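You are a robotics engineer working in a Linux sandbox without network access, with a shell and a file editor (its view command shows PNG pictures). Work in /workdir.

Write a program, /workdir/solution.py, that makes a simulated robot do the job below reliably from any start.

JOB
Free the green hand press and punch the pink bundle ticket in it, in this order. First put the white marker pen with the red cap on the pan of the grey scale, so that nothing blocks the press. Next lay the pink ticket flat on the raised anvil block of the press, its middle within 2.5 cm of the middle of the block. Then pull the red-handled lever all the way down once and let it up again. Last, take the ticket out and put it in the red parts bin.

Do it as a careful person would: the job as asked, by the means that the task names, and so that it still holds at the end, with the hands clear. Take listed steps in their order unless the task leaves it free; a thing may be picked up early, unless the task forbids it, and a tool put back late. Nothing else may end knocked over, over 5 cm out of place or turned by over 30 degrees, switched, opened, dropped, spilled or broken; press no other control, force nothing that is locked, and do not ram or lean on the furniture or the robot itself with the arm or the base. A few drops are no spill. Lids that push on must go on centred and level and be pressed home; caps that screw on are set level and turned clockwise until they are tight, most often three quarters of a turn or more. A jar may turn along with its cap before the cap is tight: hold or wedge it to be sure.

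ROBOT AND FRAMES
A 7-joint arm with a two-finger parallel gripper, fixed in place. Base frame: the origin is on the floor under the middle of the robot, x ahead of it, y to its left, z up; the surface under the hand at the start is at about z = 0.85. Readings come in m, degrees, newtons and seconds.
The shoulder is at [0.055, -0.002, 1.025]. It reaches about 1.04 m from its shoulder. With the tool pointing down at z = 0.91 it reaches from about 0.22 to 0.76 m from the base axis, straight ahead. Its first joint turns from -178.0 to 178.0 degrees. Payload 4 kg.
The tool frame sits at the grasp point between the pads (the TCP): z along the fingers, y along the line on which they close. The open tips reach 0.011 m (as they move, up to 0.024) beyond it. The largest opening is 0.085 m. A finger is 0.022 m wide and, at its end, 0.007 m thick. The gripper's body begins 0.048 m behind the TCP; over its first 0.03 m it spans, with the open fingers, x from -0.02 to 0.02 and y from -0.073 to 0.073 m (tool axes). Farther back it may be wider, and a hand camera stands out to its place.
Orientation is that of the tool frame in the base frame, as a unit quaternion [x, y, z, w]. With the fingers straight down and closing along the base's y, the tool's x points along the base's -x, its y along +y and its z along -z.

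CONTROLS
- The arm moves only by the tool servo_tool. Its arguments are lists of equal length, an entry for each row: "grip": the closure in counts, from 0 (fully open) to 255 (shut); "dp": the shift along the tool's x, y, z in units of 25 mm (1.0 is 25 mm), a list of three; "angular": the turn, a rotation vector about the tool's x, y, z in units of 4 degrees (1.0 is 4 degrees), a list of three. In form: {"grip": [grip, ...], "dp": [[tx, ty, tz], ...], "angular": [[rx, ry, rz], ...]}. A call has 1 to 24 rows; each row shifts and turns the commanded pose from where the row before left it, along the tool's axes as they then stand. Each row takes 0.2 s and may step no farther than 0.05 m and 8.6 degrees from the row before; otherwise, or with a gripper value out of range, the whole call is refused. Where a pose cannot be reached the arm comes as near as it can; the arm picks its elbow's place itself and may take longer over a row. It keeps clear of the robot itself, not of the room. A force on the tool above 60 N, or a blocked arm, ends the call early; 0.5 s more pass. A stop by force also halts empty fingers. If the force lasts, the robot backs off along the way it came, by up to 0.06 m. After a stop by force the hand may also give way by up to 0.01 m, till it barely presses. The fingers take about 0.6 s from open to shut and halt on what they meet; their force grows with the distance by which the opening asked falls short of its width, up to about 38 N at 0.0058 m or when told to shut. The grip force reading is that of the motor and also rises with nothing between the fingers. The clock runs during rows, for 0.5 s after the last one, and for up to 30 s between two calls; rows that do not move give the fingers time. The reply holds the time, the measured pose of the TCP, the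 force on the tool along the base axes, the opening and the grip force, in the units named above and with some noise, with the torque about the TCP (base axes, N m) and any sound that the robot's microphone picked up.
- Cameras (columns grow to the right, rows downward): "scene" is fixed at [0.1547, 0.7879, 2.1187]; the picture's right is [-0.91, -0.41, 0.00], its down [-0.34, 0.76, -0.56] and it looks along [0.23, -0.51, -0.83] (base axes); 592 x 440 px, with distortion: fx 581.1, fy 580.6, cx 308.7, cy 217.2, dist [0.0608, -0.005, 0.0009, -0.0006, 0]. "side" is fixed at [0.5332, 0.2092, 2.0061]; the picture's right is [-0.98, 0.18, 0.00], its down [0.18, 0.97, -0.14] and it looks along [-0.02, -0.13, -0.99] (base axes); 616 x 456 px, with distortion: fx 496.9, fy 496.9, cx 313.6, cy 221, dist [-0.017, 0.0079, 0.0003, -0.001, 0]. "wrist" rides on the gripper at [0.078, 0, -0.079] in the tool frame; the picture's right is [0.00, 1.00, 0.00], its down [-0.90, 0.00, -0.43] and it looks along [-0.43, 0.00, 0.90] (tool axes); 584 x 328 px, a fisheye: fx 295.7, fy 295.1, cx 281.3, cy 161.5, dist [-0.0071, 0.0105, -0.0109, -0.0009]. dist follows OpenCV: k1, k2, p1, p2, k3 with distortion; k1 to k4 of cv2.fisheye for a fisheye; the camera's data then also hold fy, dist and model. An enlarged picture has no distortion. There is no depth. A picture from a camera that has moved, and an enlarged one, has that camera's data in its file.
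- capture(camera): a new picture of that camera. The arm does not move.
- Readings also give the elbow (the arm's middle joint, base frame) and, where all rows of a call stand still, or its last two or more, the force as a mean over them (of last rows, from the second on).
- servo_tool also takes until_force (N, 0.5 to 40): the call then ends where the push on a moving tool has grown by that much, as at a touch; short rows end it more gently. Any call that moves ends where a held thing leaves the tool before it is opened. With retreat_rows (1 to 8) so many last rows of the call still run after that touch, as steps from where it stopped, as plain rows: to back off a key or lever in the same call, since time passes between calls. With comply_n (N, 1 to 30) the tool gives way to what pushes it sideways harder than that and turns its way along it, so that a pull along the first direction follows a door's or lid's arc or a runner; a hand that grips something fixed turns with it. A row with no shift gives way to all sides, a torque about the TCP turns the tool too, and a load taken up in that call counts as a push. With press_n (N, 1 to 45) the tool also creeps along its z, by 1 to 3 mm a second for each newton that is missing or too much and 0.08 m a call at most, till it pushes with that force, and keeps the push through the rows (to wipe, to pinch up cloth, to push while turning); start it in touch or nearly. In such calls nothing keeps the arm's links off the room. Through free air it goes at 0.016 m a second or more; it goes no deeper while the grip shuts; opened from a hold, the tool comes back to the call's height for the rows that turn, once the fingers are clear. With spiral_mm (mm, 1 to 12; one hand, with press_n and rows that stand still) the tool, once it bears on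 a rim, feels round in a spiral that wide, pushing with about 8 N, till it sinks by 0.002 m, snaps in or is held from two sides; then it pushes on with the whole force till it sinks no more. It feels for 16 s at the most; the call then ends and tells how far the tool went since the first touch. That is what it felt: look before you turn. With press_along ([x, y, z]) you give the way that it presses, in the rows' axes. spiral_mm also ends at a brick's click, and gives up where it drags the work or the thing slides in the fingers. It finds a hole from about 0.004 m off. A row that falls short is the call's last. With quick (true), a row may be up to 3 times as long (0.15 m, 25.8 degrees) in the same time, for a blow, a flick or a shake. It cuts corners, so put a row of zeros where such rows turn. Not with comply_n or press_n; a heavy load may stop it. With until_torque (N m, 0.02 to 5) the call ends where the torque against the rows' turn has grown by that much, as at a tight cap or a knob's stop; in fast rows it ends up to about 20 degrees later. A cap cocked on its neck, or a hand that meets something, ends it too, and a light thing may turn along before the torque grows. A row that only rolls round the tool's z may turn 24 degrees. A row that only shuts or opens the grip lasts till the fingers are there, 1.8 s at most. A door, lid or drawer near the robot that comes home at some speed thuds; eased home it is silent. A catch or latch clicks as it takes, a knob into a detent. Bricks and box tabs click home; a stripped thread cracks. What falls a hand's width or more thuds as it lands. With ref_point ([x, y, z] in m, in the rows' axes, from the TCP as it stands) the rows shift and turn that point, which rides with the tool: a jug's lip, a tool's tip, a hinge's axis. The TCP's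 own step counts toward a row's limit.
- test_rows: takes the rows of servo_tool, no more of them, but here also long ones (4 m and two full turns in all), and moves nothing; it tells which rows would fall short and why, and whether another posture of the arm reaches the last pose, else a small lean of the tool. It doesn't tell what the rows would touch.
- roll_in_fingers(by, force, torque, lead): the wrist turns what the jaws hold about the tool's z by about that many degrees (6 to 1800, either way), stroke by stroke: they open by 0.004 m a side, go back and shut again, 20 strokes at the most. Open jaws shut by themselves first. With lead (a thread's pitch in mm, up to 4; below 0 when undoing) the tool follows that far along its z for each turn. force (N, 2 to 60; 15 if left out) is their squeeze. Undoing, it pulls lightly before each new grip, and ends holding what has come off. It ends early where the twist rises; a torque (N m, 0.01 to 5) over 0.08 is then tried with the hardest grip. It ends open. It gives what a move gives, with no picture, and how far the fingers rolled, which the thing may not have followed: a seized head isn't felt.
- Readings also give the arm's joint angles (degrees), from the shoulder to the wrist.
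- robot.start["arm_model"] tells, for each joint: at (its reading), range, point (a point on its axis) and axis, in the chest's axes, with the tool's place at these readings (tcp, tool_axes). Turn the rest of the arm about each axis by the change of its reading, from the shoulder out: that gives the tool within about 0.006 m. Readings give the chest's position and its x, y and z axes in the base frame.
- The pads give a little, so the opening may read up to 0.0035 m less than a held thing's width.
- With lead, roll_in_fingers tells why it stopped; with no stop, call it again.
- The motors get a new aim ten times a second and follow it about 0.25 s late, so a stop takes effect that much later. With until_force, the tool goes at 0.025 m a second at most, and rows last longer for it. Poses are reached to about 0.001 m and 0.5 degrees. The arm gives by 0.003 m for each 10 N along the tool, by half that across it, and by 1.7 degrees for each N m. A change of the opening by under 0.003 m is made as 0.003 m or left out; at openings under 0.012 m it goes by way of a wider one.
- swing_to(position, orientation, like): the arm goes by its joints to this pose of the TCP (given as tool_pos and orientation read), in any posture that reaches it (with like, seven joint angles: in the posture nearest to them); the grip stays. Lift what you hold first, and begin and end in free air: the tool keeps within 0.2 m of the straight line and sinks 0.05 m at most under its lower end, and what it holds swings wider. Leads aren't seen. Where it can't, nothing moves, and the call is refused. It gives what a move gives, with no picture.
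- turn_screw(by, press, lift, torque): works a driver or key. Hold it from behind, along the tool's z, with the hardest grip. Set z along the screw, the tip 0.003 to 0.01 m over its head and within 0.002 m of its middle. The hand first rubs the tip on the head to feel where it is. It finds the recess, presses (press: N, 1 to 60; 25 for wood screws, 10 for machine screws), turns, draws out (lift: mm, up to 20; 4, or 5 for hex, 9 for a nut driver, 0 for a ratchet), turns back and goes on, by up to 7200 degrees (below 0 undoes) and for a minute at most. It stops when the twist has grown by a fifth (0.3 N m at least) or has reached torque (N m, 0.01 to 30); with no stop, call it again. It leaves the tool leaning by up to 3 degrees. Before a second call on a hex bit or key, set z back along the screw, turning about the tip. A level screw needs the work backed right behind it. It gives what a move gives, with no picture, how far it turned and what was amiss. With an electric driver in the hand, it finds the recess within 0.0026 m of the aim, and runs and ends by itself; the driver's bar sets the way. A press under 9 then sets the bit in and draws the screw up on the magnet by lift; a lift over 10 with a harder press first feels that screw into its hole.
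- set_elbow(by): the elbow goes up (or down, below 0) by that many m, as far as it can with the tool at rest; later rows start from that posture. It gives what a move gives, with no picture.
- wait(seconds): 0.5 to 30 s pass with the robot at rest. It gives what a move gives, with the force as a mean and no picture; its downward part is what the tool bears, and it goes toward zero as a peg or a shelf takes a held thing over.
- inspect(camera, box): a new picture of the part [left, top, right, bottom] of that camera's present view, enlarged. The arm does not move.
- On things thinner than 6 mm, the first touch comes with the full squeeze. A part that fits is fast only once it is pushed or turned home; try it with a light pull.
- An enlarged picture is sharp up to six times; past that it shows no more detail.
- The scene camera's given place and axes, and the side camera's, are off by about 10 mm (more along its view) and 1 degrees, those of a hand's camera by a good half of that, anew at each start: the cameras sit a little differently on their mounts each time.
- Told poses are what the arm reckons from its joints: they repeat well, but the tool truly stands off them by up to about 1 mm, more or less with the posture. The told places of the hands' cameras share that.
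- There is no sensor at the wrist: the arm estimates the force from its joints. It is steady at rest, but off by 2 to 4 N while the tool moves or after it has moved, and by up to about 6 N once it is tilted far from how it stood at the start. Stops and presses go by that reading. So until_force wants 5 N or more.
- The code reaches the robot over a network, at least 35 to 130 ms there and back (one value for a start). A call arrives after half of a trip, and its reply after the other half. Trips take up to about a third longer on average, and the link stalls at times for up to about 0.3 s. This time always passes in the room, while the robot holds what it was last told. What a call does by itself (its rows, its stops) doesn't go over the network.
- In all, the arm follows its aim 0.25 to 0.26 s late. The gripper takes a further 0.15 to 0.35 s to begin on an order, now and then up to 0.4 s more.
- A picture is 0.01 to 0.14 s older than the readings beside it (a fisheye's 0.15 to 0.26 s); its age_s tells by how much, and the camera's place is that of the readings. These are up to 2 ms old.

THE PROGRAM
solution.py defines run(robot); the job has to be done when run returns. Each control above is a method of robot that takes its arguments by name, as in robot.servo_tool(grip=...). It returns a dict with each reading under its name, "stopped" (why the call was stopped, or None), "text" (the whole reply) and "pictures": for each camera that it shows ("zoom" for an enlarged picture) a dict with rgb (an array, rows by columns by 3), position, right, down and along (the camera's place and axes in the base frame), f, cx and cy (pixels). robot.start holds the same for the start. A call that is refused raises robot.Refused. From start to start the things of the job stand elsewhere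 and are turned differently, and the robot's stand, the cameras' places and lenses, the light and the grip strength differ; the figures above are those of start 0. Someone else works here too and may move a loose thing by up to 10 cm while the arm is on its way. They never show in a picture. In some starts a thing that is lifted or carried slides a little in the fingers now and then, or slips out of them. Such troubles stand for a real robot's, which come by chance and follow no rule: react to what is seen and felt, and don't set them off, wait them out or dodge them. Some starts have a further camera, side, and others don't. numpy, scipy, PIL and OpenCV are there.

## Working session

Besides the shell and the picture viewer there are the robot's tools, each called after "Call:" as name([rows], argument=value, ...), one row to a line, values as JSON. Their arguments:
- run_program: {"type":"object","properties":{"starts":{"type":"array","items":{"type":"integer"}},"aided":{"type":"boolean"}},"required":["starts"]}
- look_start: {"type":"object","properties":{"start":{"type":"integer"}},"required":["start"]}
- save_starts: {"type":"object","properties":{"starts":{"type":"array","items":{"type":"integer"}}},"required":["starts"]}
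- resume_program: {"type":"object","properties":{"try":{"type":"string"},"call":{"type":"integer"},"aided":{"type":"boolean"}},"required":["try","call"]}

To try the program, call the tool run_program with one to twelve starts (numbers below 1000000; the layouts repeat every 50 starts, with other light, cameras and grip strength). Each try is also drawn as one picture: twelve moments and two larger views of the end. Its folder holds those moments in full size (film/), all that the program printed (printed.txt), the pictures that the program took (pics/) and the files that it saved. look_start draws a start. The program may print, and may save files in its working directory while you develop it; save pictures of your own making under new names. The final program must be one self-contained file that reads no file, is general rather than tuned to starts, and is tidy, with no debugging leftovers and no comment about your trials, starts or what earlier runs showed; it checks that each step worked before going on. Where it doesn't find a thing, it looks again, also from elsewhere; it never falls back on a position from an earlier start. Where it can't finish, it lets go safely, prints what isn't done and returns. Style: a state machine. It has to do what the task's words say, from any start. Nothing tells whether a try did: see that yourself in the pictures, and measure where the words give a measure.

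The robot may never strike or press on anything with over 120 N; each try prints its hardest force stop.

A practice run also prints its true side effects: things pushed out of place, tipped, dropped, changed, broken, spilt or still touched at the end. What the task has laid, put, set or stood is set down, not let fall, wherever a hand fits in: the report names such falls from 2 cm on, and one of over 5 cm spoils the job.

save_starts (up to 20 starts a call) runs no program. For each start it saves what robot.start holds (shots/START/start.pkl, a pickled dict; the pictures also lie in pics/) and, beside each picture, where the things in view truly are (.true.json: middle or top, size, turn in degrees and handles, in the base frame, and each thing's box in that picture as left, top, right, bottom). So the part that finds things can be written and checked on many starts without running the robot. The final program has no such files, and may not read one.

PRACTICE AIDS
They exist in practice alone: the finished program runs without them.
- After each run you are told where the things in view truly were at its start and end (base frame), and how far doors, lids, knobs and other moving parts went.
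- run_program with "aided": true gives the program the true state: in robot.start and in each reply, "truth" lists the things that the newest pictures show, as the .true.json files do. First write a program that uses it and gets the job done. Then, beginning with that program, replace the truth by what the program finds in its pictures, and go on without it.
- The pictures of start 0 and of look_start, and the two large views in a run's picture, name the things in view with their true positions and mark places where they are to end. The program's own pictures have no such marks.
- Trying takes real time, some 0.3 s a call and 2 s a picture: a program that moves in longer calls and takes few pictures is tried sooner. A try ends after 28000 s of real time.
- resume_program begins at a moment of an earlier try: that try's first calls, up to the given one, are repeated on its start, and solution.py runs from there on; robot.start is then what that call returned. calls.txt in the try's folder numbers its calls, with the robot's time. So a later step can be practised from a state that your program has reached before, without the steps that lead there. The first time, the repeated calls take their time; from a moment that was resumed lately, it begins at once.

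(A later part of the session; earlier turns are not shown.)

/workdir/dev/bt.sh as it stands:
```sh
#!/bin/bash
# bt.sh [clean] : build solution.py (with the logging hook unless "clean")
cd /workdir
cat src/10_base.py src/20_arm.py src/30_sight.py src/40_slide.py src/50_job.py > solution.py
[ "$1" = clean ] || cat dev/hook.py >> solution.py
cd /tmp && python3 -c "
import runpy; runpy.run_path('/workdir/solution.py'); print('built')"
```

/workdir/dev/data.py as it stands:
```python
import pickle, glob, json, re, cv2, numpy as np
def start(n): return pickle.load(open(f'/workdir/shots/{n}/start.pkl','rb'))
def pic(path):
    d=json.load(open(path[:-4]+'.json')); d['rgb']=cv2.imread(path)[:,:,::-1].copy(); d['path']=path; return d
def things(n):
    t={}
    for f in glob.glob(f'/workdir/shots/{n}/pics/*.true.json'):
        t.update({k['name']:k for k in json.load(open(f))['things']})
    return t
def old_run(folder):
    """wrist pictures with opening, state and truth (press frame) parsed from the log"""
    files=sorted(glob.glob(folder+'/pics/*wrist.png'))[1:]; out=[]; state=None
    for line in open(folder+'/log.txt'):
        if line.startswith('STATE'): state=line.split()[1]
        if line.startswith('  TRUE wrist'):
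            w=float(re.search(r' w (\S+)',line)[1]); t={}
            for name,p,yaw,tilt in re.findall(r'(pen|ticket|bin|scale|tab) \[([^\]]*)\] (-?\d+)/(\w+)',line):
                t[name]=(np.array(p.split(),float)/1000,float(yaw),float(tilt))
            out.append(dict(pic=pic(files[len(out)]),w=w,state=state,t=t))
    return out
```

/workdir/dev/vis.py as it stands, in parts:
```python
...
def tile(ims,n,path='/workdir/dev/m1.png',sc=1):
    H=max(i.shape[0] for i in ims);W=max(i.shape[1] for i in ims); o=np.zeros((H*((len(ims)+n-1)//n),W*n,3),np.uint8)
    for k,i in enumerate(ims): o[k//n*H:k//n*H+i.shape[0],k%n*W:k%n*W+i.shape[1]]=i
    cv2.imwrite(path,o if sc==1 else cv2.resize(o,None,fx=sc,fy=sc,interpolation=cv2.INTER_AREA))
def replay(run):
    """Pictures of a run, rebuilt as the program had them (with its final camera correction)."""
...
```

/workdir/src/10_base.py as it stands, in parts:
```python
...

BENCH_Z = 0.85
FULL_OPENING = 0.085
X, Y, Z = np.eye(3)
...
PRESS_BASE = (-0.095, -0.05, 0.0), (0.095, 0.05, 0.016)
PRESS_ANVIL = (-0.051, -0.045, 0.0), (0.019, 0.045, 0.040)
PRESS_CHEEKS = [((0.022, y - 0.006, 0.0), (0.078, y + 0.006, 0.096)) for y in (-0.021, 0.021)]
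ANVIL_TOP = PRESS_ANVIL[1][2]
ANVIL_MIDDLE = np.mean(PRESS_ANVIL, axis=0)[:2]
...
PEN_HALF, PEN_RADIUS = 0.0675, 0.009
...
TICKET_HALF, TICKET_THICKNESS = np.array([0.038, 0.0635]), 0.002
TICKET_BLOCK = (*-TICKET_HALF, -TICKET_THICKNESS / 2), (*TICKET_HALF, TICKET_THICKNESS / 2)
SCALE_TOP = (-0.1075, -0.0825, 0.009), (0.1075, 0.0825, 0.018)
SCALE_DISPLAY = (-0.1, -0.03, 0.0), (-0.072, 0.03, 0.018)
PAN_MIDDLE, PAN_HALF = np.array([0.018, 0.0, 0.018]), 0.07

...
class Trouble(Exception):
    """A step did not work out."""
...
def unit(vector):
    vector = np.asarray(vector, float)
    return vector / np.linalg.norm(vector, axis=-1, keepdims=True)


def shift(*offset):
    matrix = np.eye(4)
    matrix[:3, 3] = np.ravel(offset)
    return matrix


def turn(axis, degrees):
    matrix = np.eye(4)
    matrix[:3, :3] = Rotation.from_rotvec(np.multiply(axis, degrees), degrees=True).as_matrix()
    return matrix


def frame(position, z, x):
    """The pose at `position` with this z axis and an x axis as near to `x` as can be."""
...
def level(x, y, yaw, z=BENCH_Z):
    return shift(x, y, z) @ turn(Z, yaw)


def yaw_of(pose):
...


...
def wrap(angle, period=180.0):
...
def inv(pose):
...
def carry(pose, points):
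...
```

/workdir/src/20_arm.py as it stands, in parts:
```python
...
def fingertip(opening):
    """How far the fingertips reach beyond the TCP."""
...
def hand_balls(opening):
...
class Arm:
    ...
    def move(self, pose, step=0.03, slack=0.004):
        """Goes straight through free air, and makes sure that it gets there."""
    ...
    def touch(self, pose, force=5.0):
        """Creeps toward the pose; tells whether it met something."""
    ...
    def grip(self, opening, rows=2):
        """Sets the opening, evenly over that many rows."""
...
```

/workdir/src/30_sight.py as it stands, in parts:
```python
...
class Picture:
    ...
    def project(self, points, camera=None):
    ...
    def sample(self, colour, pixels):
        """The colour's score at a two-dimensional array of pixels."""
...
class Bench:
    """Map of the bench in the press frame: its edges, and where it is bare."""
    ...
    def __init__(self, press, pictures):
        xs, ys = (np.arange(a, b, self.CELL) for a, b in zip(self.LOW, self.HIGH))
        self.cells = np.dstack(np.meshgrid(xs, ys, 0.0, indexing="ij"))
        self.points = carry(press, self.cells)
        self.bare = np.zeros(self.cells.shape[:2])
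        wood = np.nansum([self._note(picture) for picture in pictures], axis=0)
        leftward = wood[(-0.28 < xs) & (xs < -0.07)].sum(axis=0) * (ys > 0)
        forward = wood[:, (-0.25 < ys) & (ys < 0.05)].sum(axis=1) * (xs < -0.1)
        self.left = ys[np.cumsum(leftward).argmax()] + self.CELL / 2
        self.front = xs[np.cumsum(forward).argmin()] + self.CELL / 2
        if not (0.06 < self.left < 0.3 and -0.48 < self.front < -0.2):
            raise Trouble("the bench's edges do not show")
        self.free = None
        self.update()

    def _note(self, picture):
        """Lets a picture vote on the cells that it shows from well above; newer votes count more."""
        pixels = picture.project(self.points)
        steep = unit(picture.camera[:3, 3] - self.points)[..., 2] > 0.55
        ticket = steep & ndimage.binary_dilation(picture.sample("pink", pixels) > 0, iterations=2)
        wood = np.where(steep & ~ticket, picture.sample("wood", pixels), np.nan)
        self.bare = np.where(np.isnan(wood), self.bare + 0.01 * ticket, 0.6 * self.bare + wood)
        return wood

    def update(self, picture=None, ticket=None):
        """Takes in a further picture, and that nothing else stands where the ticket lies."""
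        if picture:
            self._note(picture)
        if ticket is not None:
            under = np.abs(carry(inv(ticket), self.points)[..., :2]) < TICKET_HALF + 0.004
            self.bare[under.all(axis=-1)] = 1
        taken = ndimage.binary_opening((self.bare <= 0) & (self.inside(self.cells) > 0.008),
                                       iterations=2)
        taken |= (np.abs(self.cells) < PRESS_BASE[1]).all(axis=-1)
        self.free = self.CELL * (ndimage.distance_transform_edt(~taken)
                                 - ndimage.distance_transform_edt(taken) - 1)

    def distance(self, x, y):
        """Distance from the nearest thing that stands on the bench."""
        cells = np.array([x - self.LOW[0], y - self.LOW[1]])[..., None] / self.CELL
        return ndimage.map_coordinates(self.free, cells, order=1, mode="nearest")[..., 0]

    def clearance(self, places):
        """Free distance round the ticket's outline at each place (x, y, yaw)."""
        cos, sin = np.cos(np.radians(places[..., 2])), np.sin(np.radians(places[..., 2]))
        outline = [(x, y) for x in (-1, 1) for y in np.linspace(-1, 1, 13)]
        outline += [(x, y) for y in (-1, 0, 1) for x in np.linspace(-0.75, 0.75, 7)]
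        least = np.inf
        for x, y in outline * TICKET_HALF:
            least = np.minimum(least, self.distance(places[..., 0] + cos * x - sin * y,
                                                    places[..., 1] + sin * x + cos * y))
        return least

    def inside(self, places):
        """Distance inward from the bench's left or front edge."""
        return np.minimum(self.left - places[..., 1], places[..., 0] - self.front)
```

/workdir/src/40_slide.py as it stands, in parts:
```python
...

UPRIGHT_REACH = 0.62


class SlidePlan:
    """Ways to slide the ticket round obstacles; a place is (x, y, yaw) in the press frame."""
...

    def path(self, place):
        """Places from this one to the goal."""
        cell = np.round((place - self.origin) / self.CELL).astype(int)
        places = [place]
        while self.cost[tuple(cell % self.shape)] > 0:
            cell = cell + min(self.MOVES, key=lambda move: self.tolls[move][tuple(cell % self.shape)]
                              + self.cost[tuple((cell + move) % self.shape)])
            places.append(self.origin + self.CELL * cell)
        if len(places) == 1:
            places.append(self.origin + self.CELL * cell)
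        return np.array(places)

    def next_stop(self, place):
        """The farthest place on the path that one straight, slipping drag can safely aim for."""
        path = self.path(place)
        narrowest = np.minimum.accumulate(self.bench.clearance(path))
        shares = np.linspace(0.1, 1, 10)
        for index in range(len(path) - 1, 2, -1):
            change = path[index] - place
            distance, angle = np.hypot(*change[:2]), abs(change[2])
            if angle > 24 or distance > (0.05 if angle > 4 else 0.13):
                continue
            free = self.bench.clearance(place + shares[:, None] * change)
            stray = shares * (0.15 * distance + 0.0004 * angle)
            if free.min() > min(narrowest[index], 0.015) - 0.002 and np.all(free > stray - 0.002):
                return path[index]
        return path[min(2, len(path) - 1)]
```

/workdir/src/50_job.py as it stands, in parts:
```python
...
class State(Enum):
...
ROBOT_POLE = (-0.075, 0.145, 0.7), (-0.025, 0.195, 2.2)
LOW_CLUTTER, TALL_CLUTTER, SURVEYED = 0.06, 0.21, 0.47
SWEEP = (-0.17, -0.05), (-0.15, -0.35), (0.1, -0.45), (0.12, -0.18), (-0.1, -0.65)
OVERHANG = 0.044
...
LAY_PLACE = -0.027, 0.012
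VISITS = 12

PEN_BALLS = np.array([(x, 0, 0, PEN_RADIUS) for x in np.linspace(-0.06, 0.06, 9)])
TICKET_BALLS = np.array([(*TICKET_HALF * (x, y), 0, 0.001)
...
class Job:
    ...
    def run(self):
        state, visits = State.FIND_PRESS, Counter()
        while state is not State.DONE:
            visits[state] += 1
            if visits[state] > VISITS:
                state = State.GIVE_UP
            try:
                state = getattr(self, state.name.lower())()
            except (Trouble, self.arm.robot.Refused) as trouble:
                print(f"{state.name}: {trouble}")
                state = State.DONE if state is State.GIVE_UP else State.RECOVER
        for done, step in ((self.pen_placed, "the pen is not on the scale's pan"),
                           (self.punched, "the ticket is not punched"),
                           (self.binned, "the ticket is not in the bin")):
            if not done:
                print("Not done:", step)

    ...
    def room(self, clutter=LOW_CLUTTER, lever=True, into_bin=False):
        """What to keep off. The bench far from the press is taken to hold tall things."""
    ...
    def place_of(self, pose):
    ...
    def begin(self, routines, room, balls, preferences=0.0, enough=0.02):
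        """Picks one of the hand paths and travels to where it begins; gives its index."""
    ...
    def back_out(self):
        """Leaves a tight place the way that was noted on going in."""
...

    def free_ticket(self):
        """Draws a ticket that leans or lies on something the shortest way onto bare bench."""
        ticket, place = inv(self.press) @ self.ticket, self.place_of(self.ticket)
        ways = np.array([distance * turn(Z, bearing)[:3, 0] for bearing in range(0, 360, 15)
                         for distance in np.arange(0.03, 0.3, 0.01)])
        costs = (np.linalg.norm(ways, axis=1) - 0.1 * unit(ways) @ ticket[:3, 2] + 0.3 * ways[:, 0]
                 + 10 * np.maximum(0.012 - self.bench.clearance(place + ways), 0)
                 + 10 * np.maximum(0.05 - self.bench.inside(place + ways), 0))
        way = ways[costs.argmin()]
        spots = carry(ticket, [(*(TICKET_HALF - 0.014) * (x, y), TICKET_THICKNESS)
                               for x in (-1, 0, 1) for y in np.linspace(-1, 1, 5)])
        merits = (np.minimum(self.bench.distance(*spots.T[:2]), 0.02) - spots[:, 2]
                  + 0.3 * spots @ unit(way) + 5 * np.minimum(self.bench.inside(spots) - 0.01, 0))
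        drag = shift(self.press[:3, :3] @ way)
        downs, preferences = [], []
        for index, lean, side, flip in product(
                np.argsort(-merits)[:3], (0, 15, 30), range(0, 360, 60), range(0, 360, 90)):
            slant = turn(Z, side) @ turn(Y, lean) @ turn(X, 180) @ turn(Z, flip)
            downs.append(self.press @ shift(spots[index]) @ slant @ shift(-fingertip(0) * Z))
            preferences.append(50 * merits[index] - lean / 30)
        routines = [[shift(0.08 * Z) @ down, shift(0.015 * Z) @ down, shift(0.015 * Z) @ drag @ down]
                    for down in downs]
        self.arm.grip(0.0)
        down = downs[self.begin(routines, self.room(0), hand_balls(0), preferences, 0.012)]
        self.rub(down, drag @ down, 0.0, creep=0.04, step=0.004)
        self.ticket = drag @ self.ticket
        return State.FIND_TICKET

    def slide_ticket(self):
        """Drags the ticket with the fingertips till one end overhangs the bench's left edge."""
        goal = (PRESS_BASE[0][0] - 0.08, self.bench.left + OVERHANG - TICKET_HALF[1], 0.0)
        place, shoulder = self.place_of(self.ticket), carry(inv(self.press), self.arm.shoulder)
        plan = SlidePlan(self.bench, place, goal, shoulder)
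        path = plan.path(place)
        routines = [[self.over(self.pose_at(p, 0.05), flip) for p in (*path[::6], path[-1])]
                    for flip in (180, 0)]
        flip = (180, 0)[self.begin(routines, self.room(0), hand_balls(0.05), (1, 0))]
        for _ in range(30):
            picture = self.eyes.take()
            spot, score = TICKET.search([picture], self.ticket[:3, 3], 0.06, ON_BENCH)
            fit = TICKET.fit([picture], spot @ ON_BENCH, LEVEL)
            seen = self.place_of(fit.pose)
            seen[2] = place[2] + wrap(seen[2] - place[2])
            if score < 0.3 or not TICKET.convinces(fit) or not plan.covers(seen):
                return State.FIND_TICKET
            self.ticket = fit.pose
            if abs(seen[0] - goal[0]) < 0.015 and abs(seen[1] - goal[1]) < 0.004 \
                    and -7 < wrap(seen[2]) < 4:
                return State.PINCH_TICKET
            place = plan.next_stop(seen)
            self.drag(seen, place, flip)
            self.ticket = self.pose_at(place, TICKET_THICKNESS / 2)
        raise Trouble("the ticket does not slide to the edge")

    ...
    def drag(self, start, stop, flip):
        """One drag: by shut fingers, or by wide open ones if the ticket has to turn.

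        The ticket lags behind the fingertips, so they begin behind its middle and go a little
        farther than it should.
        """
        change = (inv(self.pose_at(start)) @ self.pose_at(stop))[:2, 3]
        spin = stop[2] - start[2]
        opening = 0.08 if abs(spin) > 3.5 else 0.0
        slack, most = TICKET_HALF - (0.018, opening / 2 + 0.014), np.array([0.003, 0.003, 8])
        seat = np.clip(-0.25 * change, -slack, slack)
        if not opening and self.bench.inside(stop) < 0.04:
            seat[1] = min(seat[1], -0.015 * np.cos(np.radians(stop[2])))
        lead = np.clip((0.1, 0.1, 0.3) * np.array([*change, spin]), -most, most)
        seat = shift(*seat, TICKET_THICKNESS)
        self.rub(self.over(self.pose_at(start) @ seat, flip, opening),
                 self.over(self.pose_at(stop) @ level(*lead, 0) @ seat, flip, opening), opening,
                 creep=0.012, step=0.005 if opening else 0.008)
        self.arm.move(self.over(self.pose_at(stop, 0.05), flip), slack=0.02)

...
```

```bash
cd /workdir && sed -n 312,346p src/50_job.py; cat dev/hook.py dev/drops.py dev/sum.py dev/brief.py dev/vis.py; cat /tmp/s7.py; ls runs | tail -30
```

```text
        self.check_hold()
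        self.let_go(0.036, 5)
        self.pen = tool @ self.in_hand
        self.back_out()
        fit = PEN.find([self.eyes.take()], self.pen[:3, 3], 0.05)
        self.pen_placed = fit is not None and self.on_pan(fit.pose)
        if not self.pen_placed:
            return State.FIND_PEN
        return State.FIND_PEN if self.binned else State.FIND_TICKET

    # ------------------------------------------------------------ states: the ticket

    def find_ticket(self):
        """Sees where the ticket is and how it lies, and chooses what comes next by that."""
        self.arm.grip(FULL_OPENING)
        untouched = self.ticket is None
        self.ticket, picture = self.locate(TICKET, self.ticket)
        if self.in_bin(self.ticket[:3, 3]):
            self.binned = True
            return State.FIND_PEN if self.punched else State.GIVE_UP
        lying = TICKET.lying([picture], self.ticket, 4, 0.007)
        if lying is None:
            pictures = [picture, self.view(TICKET, self.ticket[:3, 3], True)]
            fit = TICKET.find(pictures, self.ticket[:3, 3], 0.05)
            if fit is None:
                raise Trouble("the pictures of the ticket do not agree")
            self.ticket, lying = fit.pose, TICKET.lying(pictures, fit.pose, 5, 0.008)
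        if lying is None:
            return State.FREE_TICKET
        self.ticket, place = lying, self.place_of(lying)
        if lying[2, 3] < BENCH_Z + ANVIL_TOP:
            self.bench.update(picture, lying if untouched else None)
            return State.SLIDE_TICKET if self.bench.clearance(place) > -0.01 else State.FREE_TICKET
        off_middle = np.linalg.norm(place[:2] - ANVIL_MIDDLE)
        if off_middle < 0.021 and not self.punched:


# ======== dev hook
import sys as _sys, time as _time, traceback as _tb
np.set_printoptions(precision=1, suppress=True, linewidth=200)
import json as _json
_LOG = open('log.txt', 'w'); _SHOTS = open('shots.txt', 'w')
_S = dict(job=None, truth={}, n=0, t=0, depth=0, lastpic='')
def _log(*a):
    print(*[round(float(x), 3) if isinstance(x, (float, np.floating)) else x for x in a], file=_LOG, flush=True)
class _Robot:
    def __init__(s, robot):
        s._r = robot; s.start = robot.start; s.Refused = robot.Refused; s._note(robot.start)
    def _note(s, r):
        t = r.get('truth')
        if t:
            t = t['things'] if isinstance(t, dict) else t
            _S['truth'].update({k['name']: k for k in t})
        _S['t'] = r.get('t', _S['t'])
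    def __getattr__(s, name):
        f = getattr(s._r, name)
        def call(**k):
            _S['n'] += 1
            try: r = f(**k)
            except s.Refused as e:
                _log('   REFUSED', _S['n'], name, str(e)[:200]); raise
            s._note(r)
            if name == 'capture':
                j = _S['job']; out = []
                t = r.get('truth') or []
                t = t['things'] if isinstance(t, dict) else t
                for q in t:
                    if q['name'] in ('marker pen', 'bundle ticket') and j.press is not None:
                        c = np.array(q['centre']); h = carry(inv(j.arm.pose), c)
                        out.append('%s %s %.0f/%s' % (q['name'].split()[1], np.round(carry(inv(j.press), c) * 1000).astype(int), q['yaw'] - yaw_of(j.press), q.get('tilt')) + (' hand %s' % (h * 1000) if np.linalg.norm(h) < 0.08 and j.arm.width < 0.02 else ''))
                _S['pics'] = _S.get('pics', 0) + 1; idx = _S['n'] + _S['pics']
                _log('  pic', _S['n'], '#%d' % idx, k['camera'], 't', _S['t'], ' | '.join(out))
                L = lambda m: None if m is None else np.round(m, 6).tolist()
                print(_json.dumps(dict(idx=idx, cam=k['camera'], state=_S.get('state'), tool=L(j.arm.pose), w=j.arm.width, load=L(j.arm.load), corr=L(j.eyes.correction), press=L(j.press), true={n: L(_true(n)) for n in ('press', 'scale', 'bin', 'ticket', 'pen')}, tilt={n: _S['truth'].get(n, {}).get('tilt') for n in ('marker pen', 'bundle ticket')})), file=_SHOTS, flush=True)
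            if r.get('stopped') and not (k.get('until_force') and 'as was asked' in r['stopped']): _log('   stop', _S['n'], r['stopped'][:150])
            for w in ('thud', 'click', 'crack'):
                if w in r.get('text', '') and name != 'capture': _log('   sound', _S['n'], [l for l in r['text'].split('\n') if w in l][0][:120])
            return r
        return call
def _true(name):
    T = _S['truth']
    def flat(n, d, z=None):
        k = T[n]; return level(*k.get('centre', k.get('top'))[:2], k['yaw'] + d, BENCH_Z if z is None else k['centre'][2])
    try:
        return dict(press=lambda: flat('snap press anvil', 90), scale=lambda: flat('bench scale', 90), bin=lambda: flat('packed bin', -90), ticket=lambda: flat('bundle ticket', 90, 1), pen=lambda: flat('marker pen', 0, 1))[name]()
    except KeyError: return None
def _err(name, pose):
    t = _true(name); j = _S['job']; s = ''
    if j is not None and j.press is not None:
        l = inv(j.press) @ pose; s = 'at %s yaw %.0f tilt %.0f' % (np.round(l[:3, 3] * 1000).astype(int), yaw_of(l), tilt_of(l))
    if t is not None:
        d = inv(t) @ pose; s += ' ERR %s' % np.r_[d[:3, 3] * 1000, wrap(yaw_of(d))]
    return s
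def _wrap(cls, name, after):
    f = getattr(cls, name)
    def g(self, *a, **k):
        t0 = _time.process_time(); _S['depth'] += cls is Shape
        try: r = f(self, *a, **k)
        finally: _S['depth'] -= cls is Shape
        after(self, r, a, _time.process_time() - t0); return r
    setattr(cls, name, g)
def _fit(s, r, a, dt):
    if not _S['depth']: _log('   fit', s.name, 'shown', r.shown, 'matched', r.matched, _err(s.name, r.pose))
_wrap(Shape, 'fit', _fit)
_wrap(Shape, 'find', lambda s, r, a, dt: _log('   find', s.name, *(('shown', r.shown, 'matched', r.matched, _err(s.name, r.pose)) if r else ('NONE',)), 'cpu %.1f' % dt))
_wrap(Arm, 'touch', lambda s, r, a, dt: _log('   touch', _S['n'], r, 'left %.1f' % (1000 * gap(s.pose, a[0])[0]), 'F', s.force))
_wrap(Job, 'close_on', lambda s, r, a, dt: _log('   closed', _S['n'], s.arm.width))
_wrap(Job, 'drag', lambda s, r, a, dt: _log('   drag', _S['n'], a[0] * (1000, 1000, 1), '->', a[1] * (1000, 1000, 1)))
_wrap(Job, 'begin', lambda s, r, a, dt: _log('   begin', _S['n'], r, 'of', len(a[0]), 'q', np.round(s.arm.joints).astype(int), 'cpu %.1f' % dt))
_wrap(Bench, '__init__', lambda s, r, a, dt: _log('   bench left', s.left, 'front', s.front))
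_wrap(Eyes, 'calibrate', lambda s, r, a, dt: _log('   correction', s.correction[:3, 3] * 1000, Rotation.from_matrix(s.correction[:3, :3]).as_rotvec(degrees=True)))
_wrap(SlidePlan, '__init__', lambda s, r, a, dt: (_log('   plan cpu %.1f' % dt), cv2.imwrite('map%d.png' % _S['n'], np.uint8(np.clip(128 + 2000 * s.bench.free, 0, 255) * (s.bench.free > 0))[::-1, ::-1])))
def _state(name):
    f = getattr(Job, name)
    def g(self):
        _S['job'] = self; _S['state'] = name; _log('STATE', name, 'call', _S['n'], 't', _S['t'])
        try: return f(self)
        except (Trouble, self.arm.robot.Refused) as e:
            _log('TROUBLE', name, e); raise
        except Exception:
            _log('CRASH', _tb.format_exc()); raise
    setattr(Job, name, g)
for _s in State:
    if _s is not State.DONE: _state(_s.name.lower())
_wrap(Job, 'rub', lambda s, r, a, dt: _S['state'] == 'free_ticket' and _log('   rub', _S['n'], *[np.round(carry(inv(s.press), carry(q, fingertip(0) * Z)) * 1000).astype(int) for q in a[:2]], 'lean %.0f' % (180 - tilt_of(a[0]))))
def run(robot):
    job = Job(_Robot(robot)); job.run()
    _log('END t', _S['t'], 'calls', _S['n'], 'cpu %.0f' % _time.process_time(), job.pen_placed, job.punched, job.binned)
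# ======== dev: let the ticket go on purpose, to practise the recovery
_bin, _lay = Job.bin_ticket, Job.lay_ticket
def _rng(j):
    if 'rng' not in _S: _S['rng'] = np.random.default_rng(int(np.sum(j.arm.robot.start['pictures']['wrist']['rgb'], dtype=np.int64)))
    return _S['rng']
def _drop_bin(self):
    _S['drops'] = _S.get('drops', 0) + 1
    if _S['drops'] > 2: return _bin(self)
    r = _rng(self); _S['job'] = self; _S['state'] = 'bin_ticket'; _log('STATE bin_ticket call', _S['n'], 'DROP')
    spot = [(-0.02, -0.19), (-0.15, -0.31), (-0.07, -0.08), (-0.16, -0.17), (-0.08, -0.28)][r.integers(5)] + r.uniform(-0.03, 0.03, 2)
    pitch = r.uniform(20, 70); h = r.uniform(0.11, 0.17)
    routines = [[self.pose_at((*spot, yaw), h) @ turn(Y, pitch) @ inv(self.in_hand)] for yaw in r.uniform(-70, 20, 8)]
    self.begin(routines, self.room(0), self.arm.balls())
    _log('TROUBLE deliberate drop at', spot * 1000, round(h, 2), round(pitch))
    self.arm.grip(0.03); self.arm.load = None
    raise Trouble('deliberate')
def _drop_lay(self):
    _S['lays'] = _S.get('lays', 0) + 1
    if _S['lays'] > 1: return _lay(self)
    r = _rng(self); _S['job'] = self; _S['state'] = 'lay_ticket'; _log('STATE lay_ticket call', _S['n'], 'DROP')
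    u = r.uniform(-0.125, -0.04)
    self.begin([[self.pose_at((-0.137, 0.012, 0), 0.07) @ turn(Y, 15) @ inv(self.in_hand)]], self.room(0), WRIST_BALLS)
    back = self.arm.aim
    self.arm.move(self.pose_at((u, 0.012, 0), 0.062) @ turn(Y, 15) @ inv(self.in_hand))
    _log('TROUBLE deliberate drop at', round(u * 1000))
    self.arm.grip(0.02); self.arm.move(shift(self.press[:3, :3] @ (0, 0.04, 0)) @ self.arm.aim); self.arm.load = None; self.way_out = [shift(self.press[:3, :3] @ (0, 0.04, 0.03)) @ back]
    raise Trouble('deliberate')
Job.bin_ticket, Job.lay_ticket = _drop_bin, _drop_lay
VISITS = 25
import sys,glob,re,numpy as np
for d in sorted(glob.glob('/workdir/runs/%s_start*'%sys.argv[1]),key=lambda d:int(d.split('start')[-1])):
    L=open(d+'/log.txt').read().split('\n'); ab=dict(find_press='fp',survey='sv',find_pen='fP',pick_pen='PK',place_pen='PL',find_ticket='fT',free_ticket='FREE',slide_ticket='SL',pinch_ticket='PI',lay_ticket='LAY',pull_lever='LV',bin_ticket='BIN',recover='REC',give_up='GIVEUP')
    seq=[]
    for l in L:
        if l.startswith('STATE'): seq.append(ab.get(l.split()[1],l.split()[1]))
        if l.startswith('   drag'): seq[-1]+='.'
        if ' NONE' in l: seq[-1]+='?'
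    print(d.split('/')[-1],' '.join(seq),[l[4:] for l in L if l.startswith('END')])
    for l in L:
        if l.startswith(('TROUBLE','CRASH','   stop','   REFUSED','   sound')) or 'Error' in l: print('      ',l[:170])
import sys,re
L=open(sys.argv[1]+'/log.txt').read().split('\n'); k=int(sys.argv[2]); n=int(sys.argv[3])
i=[j for j,l in enumerate(L) if 'deliberate drop' in l][k] if k>=0 else 0
out=[]
for l in L[i:]:
    if l.startswith('   begin') or 'held thing left' in l: continue
    l=re.sub(r'pen \[[^\]]*\] \S+( \| )?','',l); l=re.sub(r' cpu \S+| t \d+\.\d+|#\d+ |wrist | hand \[.*','',l); l=l.replace('ticket ','').replace('shown ','').replace('matched ',''); l=re.sub(r' +',' ',l)
    out.append(l)
print('\n'.join(out[:n]))
import sys,time; sys.path.insert(0,'/workdir/dev')
from data import *
for f in ('10_base','20_arm','30_sight','40_slide','50_job'): exec(open(f'/workdir/src/{f}.py').read())
np.set_printoptions(precision=1,suppress=True,linewidth=200)
def cam_of(d): return frame(d['position'],d['along'],d['right'])
def true_press(n):
    k=things(n)['snap press anvil']; return level(*k['top'][:2],k['yaw']+90)
def mount_of(n):
    s=start(n); tool=shift(s['tool_pos']); tool[:3,:3]=Rotation.from_quat(s['orientation']).as_matrix(); return inv(tool)@cam_of(s['pictures']['wrist'])
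def fixed(d,casts=None):
    p=Picture(d,cam_of(d),[] if casts is None else casts); p.rgb=d['rgb']; return p
def wrist(d,mount,w=0.085,corr=np.eye(4),casts=None):
    c=cam_of(d); tool=c@inv(mount); b=finger_balls(min(w,0.085))
    p=Picture(d,c@corr,[] if casts is None else casts,np.column_stack([carry(tool,b[:,:3]),b[:,3]])); p.rgb=d['rgb']; return p
def draw(p,shape,pose,cam=None,zoom=3,im=None,col=(0,255,255),crop=True):
    cam=p.camera if cam is None else cam
    im=cv2.resize(p.rgb[...,::-1],None,fx=zoom,fy=zoom,interpolation=cv2.INTER_CUBIC) if im is None else im
    pts,_=shape.outline(pose,cam[:3,3]); px=(p.project(carry(pose,pts),cam)+0.5)*zoom-0.5
    for q in px: cv2.circle(im,(int(round(q[0])),int(round(q[1]))),1,col,-1)
    if not crop: return im
    c=px.mean(0); return cv2.getRectSubPix(im,crop if crop is not True else (600,600),(float(c[0]),float(c[1])))
def err(pose,true,period=360):
    d=inv(true)@pose; return np.r_[d[:3,3]*1000,wrap(yaw_of(d),period)]
def tile(ims,n,path='/workdir/dev/m1.png',sc=1):
    H=max(i.shape[0] for i in ims);W=max(i.shape[1] for i in ims); o=np.zeros((H*((len(ims)+n-1)//n),W*n,3),np.uint8)
    for k,i in enumerate(ims): o[k//n*H:k//n*H+i.shape[0],k%n*W:k%n*W+i.shape[1]]=i
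    cv2.imwrite(path,o if sc==1 else cv2.resize(o,None,fx=sc,fy=sc,interpolation=cv2.INTER_AREA))
def replay(run):
    """Pictures of a run, rebuilt as the program had them (with its final camera correction)."""
    S=[json.loads(l) for l in open(run+'/shots.txt')]; casts={}; out=[]
    F=sorted((f for f in glob.glob(run+'/pics/*.png') if '/000_' not in f),key=lambda f:int(f.split('/')[-1].split('_')[0]))
    for k,f in zip(S,F):
        d=pic(f); c=casts.setdefault(k['cam'],[])
        if k['cam']=='wrist':
            b=finger_balls(min(k['w'],0.085)); b=b if k['load'] is None else np.vstack([b,k['load']])
            p=Picture(d,cam_of(d)@np.array(S[-1]['corr']),c,np.column_stack([carry(np.array(k['tool']),b[:,:3]),b[:,3]]))
        else: p=Picture(d,cam_of(d),c)
        p.rgb=d['rgb']; p.k=k; p.true={n:None if v is None else np.array(v) for n,v in k['true'].items()}; p.press=np.array(S[-1]['press']); out.append(p)
    return out
exec(open('/workdir/dev/vis.py').read())
D=pickle.load(open('/tmp/maps.pkl','rb'))
xs,ys=(np.arange(a,b,0.002) for a,b in zip(Bench.LOW,Bench.HIGH)); U,Vv=np.meshgrid(xs,ys,indexing='ij')
def box(u,v,a,b,m=0): return (abs(U-u)<a+m)&(abs(Vv-v)<b+m)
cnt=box(0.015,-0.2,0.035,0.045); tab=box(-0.165,-0.16,0.016,0.035)
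inside=np.minimum(0.12-Vv,U+0.335)
reg=(inside>0.008)&(U<0.13)&(Vv>-0.27)&~box(0.015,-0.2,.035,.045,.008)&~box(-.165,-.16,.018,.036,.006)&~box(0,0,.095,.05,.008)&~((U>-0.05)&(Vv>-0.05))&~box(-.165,-.36,.11,.085,.008)
def build(V,bias,pw,decay,gw):
    bare=0
    for v in V:
        k={c:np.float32(x) for c,x in v[0].items()}
        w=np.clip((k['cos']-0.55)/0.45,0,1)**pw*(k['cos']>0.55)
        tk=(w>0)&ndimage.binary_dilation(k['pink']>0,iterations=2)
        wood=np.where((w>0)&~tk,k['wood']-bias-gw*np.maximum(k['grey'],0),np.nan)
        bare=np.where(np.isnan(wood),bare+1e-4*tk,(1-(1-decay)*w)*bare+w*wood)
    return ndimage.binary_opening((bare<=0)&(inside>0.008),iterations=2)
if __name__=='__main__':
  for par in [(0,0,.6,0),(0.3,0,.6,0),(0.5,0,.8,0),(0,2,.6,0),(0.3,2,.6,0),(0.5,2,.6,0),(0.3,4,.6,0),(0.5,4,.8,0),(0,2,.8,1),(0.3,2,.8,1),(0,4,.8,1),(0.3,4,.8,1),(0,4,.8,2)]:
    T=[build(V,*par) for _,V in D]
    c=[t[cnt].mean() for t in T]; f=[(t&reg).sum()*0.04 for t in T]; f2=[(t&reg&(U<-0.04)).sum()*0.04 for t in T]
    print(par,'counter min %.2f mean %.2f'%(min(c),np.mean(c)),'tab min %.2f'%min(t[tab].mean() for t in T),'false cm2 mean %.0f max %.0f | front mean %.0f max %.0f'%(np.mean(f),max(f),np.mean(f2),max(f2)))
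012_start1
012_start11
012_start16
012_start18
012_start2
012_start23
012_start26
012_start28
012_start3
012_start7
013_start0
013_start1
014_start10
014_start11
014_start12
014_start13
014_start2
014_start3
014_start4
014_start5
014_start6
014_start7
014_start8
014_start9
015_start14
015_start15
015_start16
015_start17
015_start18
015_start19
```

View /workdir/start0/pics/000_scene.png

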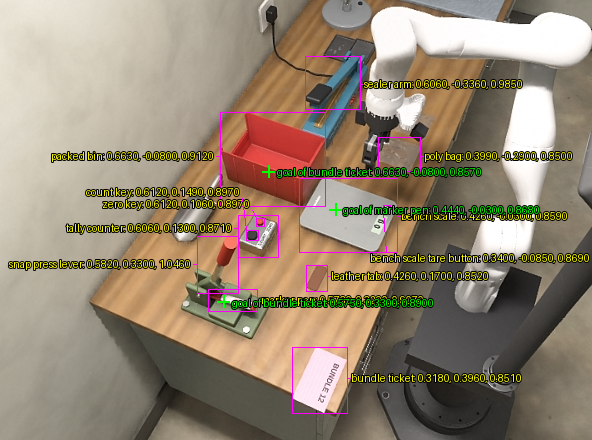

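```bash
cd /workdir && cp -r src src_w4 && python3 - <<'EOF'
import re
p='src/30_sight.py'; s=open(p).read()
a=s.index('    def _note(self, picture):'); b=s.index('    def clearance(self, places):')
s=s[:a]+'''    def _note(self, picture):
        """Lets a picture vote on each cell; steep views and new ones count most."""
        pixels = picture.project(self.points)
        wood, grey, pink = (picture.sample(colour, pixels) for colour in ("wood", "grey", "pink"))
        steepness = unit(picture.camera[:3, 3] - self.points)[..., 2]
        weight = np.clip((steepness - 0.55) / 0.45, 0, 1) ** 2
        ticket = (weight > 0) & ndimage.binary_dilation(pink > 0, iterations=2)
        wood[ticket | (weight == 0)] = np.nan
        vote = weight * (wood - 0.3 - np.maximum(grey, 0))
        self.bare = np.where(np.isnan(vote), self.bare + 1e-4 * ticket,
                             (1 - 0.2 * weight) * self.bare + vote)
        return wood

    def update(self, picture=None, ticket=None):
        """Takes in a further picture, and that nothing else stands where the ticket lies."""
        if picture:
            self._note(picture)
        if ticket is not None:
            self.bare[self._under(ticket, TICKET_BLOCK, 0.004)] = 1
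        taken = (self.bare <= 0) & (self.inside(self.cells) > 0.008)
        taken = ndimage.binary_opening(taken, iterations=2) | self._under(self.press, PRESS_BASE)
        taken |= ndimage.binary_closing(taken, np.ones((3, 3)), iterations=7)
        self.free = self.CELL * (ndimage.distance_transform_edt(~taken)
                                 - ndimage.distance_transform_edt(taken) - 1)

    def _under(self, pose, block, margin=0.0):
        beyond = np.abs(carry(inv(pose), self.points) - np.mean(block, axis=0))
        return (beyond < np.ptp(block, axis=0) / 2 + margin)[..., :2].all(axis=-1)

    def heights(self, known):
        """A map of heights: those of the known blocks, and a safe guess for other things."""
        heights = LOW_CLUTTER * (self.free < 0)
        for margin, merge in ((0.012, np.minimum), (0, np.maximum)):
            for pose, block in known:
                cells = self._under(pose, block, margin)
                heights[cells] = merge(heights[cells], block[1][2])
        return heights

    def read(self, chart, points, order=0):
        """A map's values at points of the press frame."""
        cells = np.moveaxis((points[..., None, :2] - self.LOW) / self.CELL, -1, 0)
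        return ndimage.map_coordinates(chart, cells, order=order, mode="nearest")[..., 0]

    def distance(self, points):
        """Distance from the nearest thing that stands on the bench."""
        return self.read(self.free, points, order=1)

'''+s[b:]
s=s.replace('''            least = np.minimum(least, self.distance(places[..., 0] + cos * x - sin * y,
                                                    places[..., 1] + sin * x + cos * y))''','''            offset = np.stack([cos * x - sin * y, sin * x + cos * y], axis=-1)
            least = np.minimum(least, self.distance(places[..., :2] + offset))''')
s=s.replace("        self.points = carry(press, self.cells)\n","        self.press, self.points = press, carry(press, self.cells)\n")
open(p,'w').write(s)

p='src/10_base.py'; s=open(p).read()
s=s.replace("BENCH_Z = 0.85\n","BENCH_Z, LOW_CLUTTER, TALL_CLUTTER = 0.85, 0.06, 0.21\n")
s=s.replace("ANVIL_TOP = PRESS_ANVIL","PRESS_BOLTS = [((-0.084, y - 0.007, 0.0), (-0.07, y + 0.007, 0.026)) for y in (-0.038, 0.038)]\nANVIL_TOP = PRESS_ANVIL")
s=s.replace("PAN_MIDDLE, PAN_HALF","SCALE_KEYS = (-0.1, -0.075, 0.0), (-0.072, 0.075, 0.03)\nPAN_MIDDLE, PAN_HALF")
open(p,'w').write(s)

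p='src/40_slide.py'; s=open(p).read()
s=s.replace('''    def path(self, place):
        """Places from this one to the goal."""
        cell = np.round((place - self.origin) / self.CELL).astype(int)
''','''    def cell_of(self, place):
        return np.round((place - self.origin) / self.CELL).astype(int)

    def cost_at(self, place):
        return self.cost[tuple(self.cell_of(place) % self.shape)]

    def path(self, place):
        """Places from this one to the goal."""
        cell = self.cell_of(place)
''')
s+='''    def pushes(self, ticket, heights):
        """Pushes on the edge of a ticket that lies on something, which bring it toward the goal.

        Each is (gain, where the fingertips begin, where they end); all is in the press frame.
        """
        bench, place = self.bench, np.array([*ticket[:2, 3], yaw_of(ticket)])
        floors = ndimage.grey_dilation(heights, footprint=np.hypot(*np.ogrid[-7:8, -7:8]) < 7.5)
        sides = [(side, along) for side in (X, -X, Y, -Y) for along in np.linspace(-1, 1, 9)]
        rim = carry(ticket, [(side + along * np.cross(Z, side)) * (*TICKET_HALF, 0)
                             for side, along in sides])
        outward = unit([ticket[:3, :3] @ side * (1, 1, 0) for side, _ in sides])
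        across = np.cross(Z, rim - ticket[:3, 3])
        steppable = np.maximum(bench.read(heights, rim), rim[:, 2]) + 0.004
        shares = np.linspace(0, 1, 12)[:, None]
        for i, slant, stroke in product(range(len(rim)), (-25, 0, 25), (0.015, 0.03, 0.05, 0.08)):
            heading = turn(Z, slant)[:3, :3] @ -outward[i]
            spin = stroke * across[i] @ heading / (TICKET_GYRATION ** 2 + across[i] @ across[i])
            slide = stroke * heading - spin * across[i]
            after, moves = place + (*slide[:2], np.degrees(spin)), slide + spin * across
            if abs(sides[i][1]) == 1 or abs(spin) > 0.6 or bench.inside(after) < 0.03:
                continue
            start, end = rim[i] + 0.021 * outward[i], rim[i] + (stroke - 0.01) * heading
            floor = bench.read(floors, start + shares * (end - start))
            ahead = bench.read(heights, rim + shares[..., None] * moves)
            blocked = (np.sum(moves * outward, axis=1) > 0) & (ahead > steppable)
            if floor.max() == floor[0] < max(rim[i, 2], 0) + 0.005 and not blocked.any():
                start[2] = end[2] = max(floor[0] - 0.003, rim[i, 2] - 0.03)
                yield self.cost_at(place) - self.cost_at(after), start, end

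'''
s=s.replace("UPRIGHT_REACH = 0.62\n","UPRIGHT_REACH = 0.62\nTICKET_GYRATION = np.sqrt(np.sum(TICKET_HALF ** 2) / 3)\n")
s=s.replace("        return path[min(2, len(path) - 1)]\n\n    def pushes","        return path[min(2, len(path) - 1)]\n\n    def pushes")
open(p,'w').write(s)

p='src/50_job.py'; s=open(p).read()
s=s.replace("LOW_CLUTTER, TALL_CLUTTER, SURVEYED = 0.06, 0.21, 0.47\n","SURVEYED = 0.47\n")
a=s.index('    def free_ticket(self):'); b=s.index('        path = plan.path(place)')
s=s[:a]+'''    def slide_plan(self):
        """The ways from where the ticket lies to where one end overhangs the bench's left edge."""
        goal = (PRESS_BASE[0][0] - 0.08, self.bench.left + OVERHANG - TICKET_HALF[1], 0.0)
        shoulder = carry(inv(self.press), self.arm.shoulder)
        return SlidePlan(self.bench, self.place_of(self.ticket), goal, shoulder)

    def free_ticket(self):
        """Gives a ticket that leans or lies on something one light push toward bare bench."""
        known = [(self.press, b) for b in (PRESS_BASE, PRESS_ANVIL, *PRESS_CHEEKS, *PRESS_BOLTS)]
        known += [(self.scale, SCALE_TOP), (self.scale, SCALE_KEYS), (self.pen, PEN_ON_PAN)]
        pushes = [(gain * self.arm.random.uniform(0.7, 1), start, end) for gain, start, end in
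                  self.slide_plan().pushes(inv(self.press) @ self.ticket, self.bench.heights(known))]
        pushes = sorted((push for push in pushes if push[0] > 0), key=lambda push: -push[0])[:12]
        if not pushes:
            raise Trouble("the ticket is hemmed in")
        slants = [(0, 0), *product((20, 40), range(0, 360, 60))]
        routines, preferences = [], []
        for (gain, *spots), (lean, side), flip in product(pushes, slants, range(0, 360, 90)):
            slant = turn(Z, side) @ turn(Y, lean) @ turn(X, 180) @ turn(Z, flip)
            start, end = (self.press @ shift(spot + 0.012 * Z) @ slant @ shift(-fingertip(0) * Z)
                          for spot in spots)
            routines.append([shift(0.07 * Z) @ start, start, end])
            preferences.append(3 * gain / pushes[0][0] - lean / 40)
        self.arm.grip(0.0)
        hover, start, end = routines[
            self.begin(routines, self.room(0), hand_balls(0), preferences, 0.008)]
        self.way_out = [hover]
        self.arm.move(shift(0.03 * Z) @ start, step=0.015)
        self.arm.touch(shift(-0.012 * Z) @ start)
        self.arm.touch(shift((self.arm.pose[2, 3] - start[2, 3]) * Z) @ end, 7)
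        self.way_out = [shift(0.3 * (start - end)[:3, 3] + 0.07 * Z) @ self.arm.pose]
        self.back_out()
        return State.FIND_TICKET

    def slide_ticket(self):
        """Drags the ticket with the fingertips till one end overhangs the bench's left edge."""
        place, plan = self.place_of(self.ticket), self.slide_plan()
'''+s[b:]
s=s.replace('''            if abs(seen[0] - goal[0]) < 0.015 and abs(seen[1] - goal[1]) < 0.004 \\
                    and -7 < wrap(seen[2]) < 4:''','''            if np.all(np.abs(seen - plan.goal)[:2] < (0.015, 0.004)) and -7 < wrap(seen[2]) < 4:''')
s=s.replace('''        opening = 0.08 if abs(spin) > 3.5 else 0.0
''','''        knuckles = carry(np.array([level(*start), level(*stop)]), [(0, -0.07, 0), (0, 0.07, 0)])
        opening = (0.08 if self.bench.distance(knuckles).min() > 0.015 else 0.055) * (abs(spin) > 3.5)
''')
s=s.replace("PEN_BALLS = ","PEN_ON_PAN = (-PEN_HALF, -PEN_RADIUS, 0), (PEN_HALF, PEN_RADIUS, 0.045)\nPEN_BALLS = ",1)
s=s.replace('''        state, visits = State.FIND_PRESS, Counter()
        while state is not State.DONE:
            visits[state] += 1
            if visits[state] > VISITS:
''','''        state, visits, troubles = State.FIND_PRESS, Counter(), Counter()
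        while state is not State.DONE:
            visits[state] += 1
            if visits[state] > VISITS or troubles[state] >= TROUBLES:
''').replace('''                print(f"{state.name}: {trouble}")
''','''                print(f"{state.name}: {trouble}")
                troubles[state] += 1
''').replace("VISITS = 12","VISITS, TROUBLES = 30, 5")
open(p,'w').write(s)
EOF
tail -45 src/40_slide.py | head -16; dev/bt.sh
cat > /tmp/m1.py <<'EOF'
exec(open('/workdir/dev/vis.py').read())
ims=[]
for run in sorted(glob.glob('/workdir/runs/014_start*'))+sorted(glob.glob('/workdir/runs/015_start*')):
    P=replay(run); press=P[0].press
    sv=[p for p in P if p.k['state']=='survey' and p.k['cam']=='wrist']
    b=Bench(press,sv[:3]); b.update(sv[-1])
    ft=[p for p in P if p.k['state']=='find_ticket' and p.k['cam']=='wrist']
    if ft: b.update(ft[0],ft[0].true['ticket'])
    im=np.uint8(np.clip(128+2000*b.free,0,255)*(b.free>0))[::-1,::-1]
    im=cv2.cvtColor(np.ascontiguousarray(im[50:380,100:480]),cv2.COLOR_GRAY2BGR); cv2.putText(im,run.split('/')[-1],(5,320),0,0.6,(0,0,255),2); ims.append(im)
tile(ims,6,sc=0.6)
EOF
python3 /tmp/m1.py
```

```text
        """The farthest place on the path that one straight, slipping drag can safely aim for."""
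        path = self.path(place)
        narrowest = np.minimum.accumulate(self.bench.clearance(path))
        shares = np.linspace(0.1, 1, 10)
        for index in range(len(path) - 1, 2, -1):
            change = path[index] - place
            distance, angle = np.hypot(*change[:2]), abs(change[2])
            if angle > 24 or distance > (0.05 if angle > 4 else 0.13):
                continue
            free = self.bench.clearance(place + shares[:, None] * change)
            stray = shares * (0.15 * distance + 0.0004 * angle)
            if free.min() > min(narrowest[index], 0.015) - 0.002 and np.all(free > stray - 0.002):
                return path[index]
        return path[min(2, len(path) - 1)]


built
```

View /workdir/dev/m1.png

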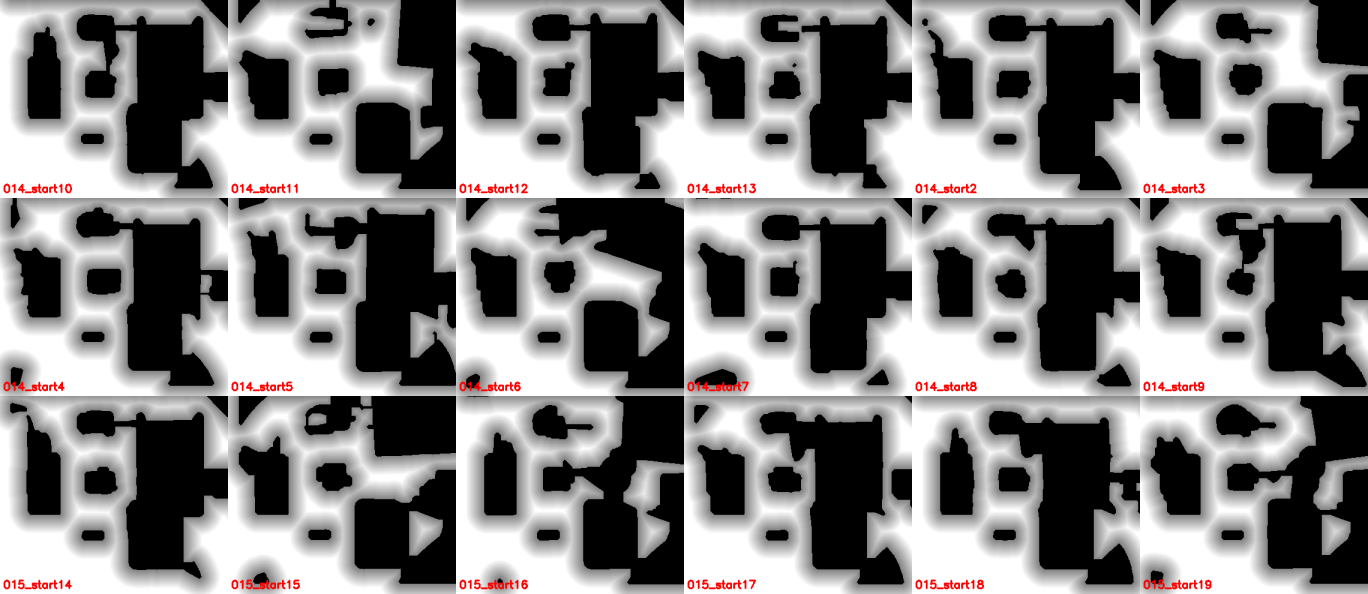

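```bash
cd /workdir && cat > /tmp/m2.py <<'EOF'
exec(open('/workdir/dev/vis.py').read())
ims=[]
for run in ['014_start7','015_start15','014_start4']:
    P=replay('/workdir/runs/'+run); press=P[0].press
    sv=[p for p in P if p.k['state']=='survey' and p.k['cam']=='wrist']
    ft=[p for p in P if p.k['state']=='find_ticket' and p.k['cam']=='wrist']
    b=Bench(press,sv[:3])
    for p in sv[:3]+ft[:1]:
        px=p.project(b.points[50:250,330:540]); im=cv2.remap(p.rgb[...,::-1].copy(),np.float32(px),None,cv2.INTER_LINEAR)[::-1,::-1]
        ims.append(np.ascontiguousarray(im))
    b.update(sv[-1]); b.update(ft[0],ft[0].true['ticket'])
    ims.append(cv2.cvtColor(np.ascontiguousarray(np.uint8(np.clip(128+100*b.bare,0,255))[50:250,330:540][::-1,::-1]),cv2.COLOR_GRAY2BGR))
tile(ims,5)
EOF
python3 /tmp/m2.py
```

```text
Traceback (most recent call last):
  File "/tmp/m2.py", line 11, in <module>
    b.update(sv[-1]); b.update(ft[0],ft[0].true['ticket'])
                               ~~^^^
IndexError: list index out of range
```

View /workdir/dev/m1.png

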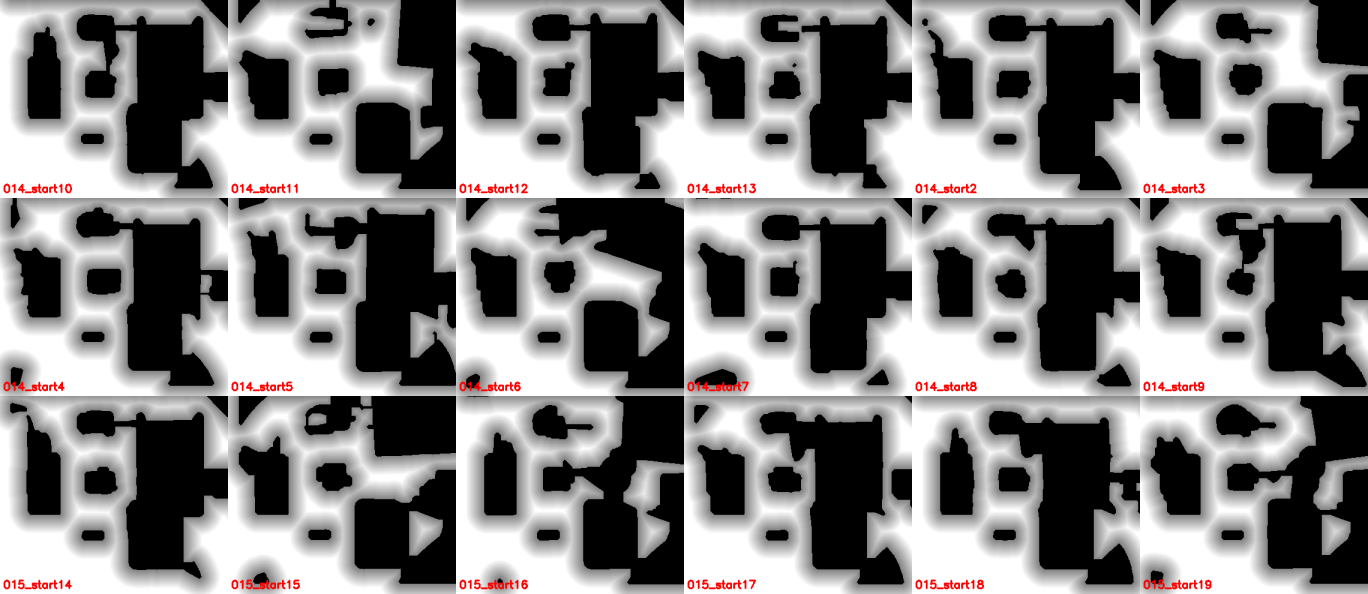

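```bash
cd /workdir && sed -i "s/\['014_start7','015_start15','014_start4'\]/['015_start19','015_start15','014_start4','014_start6']/" /tmp/m2.py && python3 /tmp/m2.py
```

```text
(no output)
```

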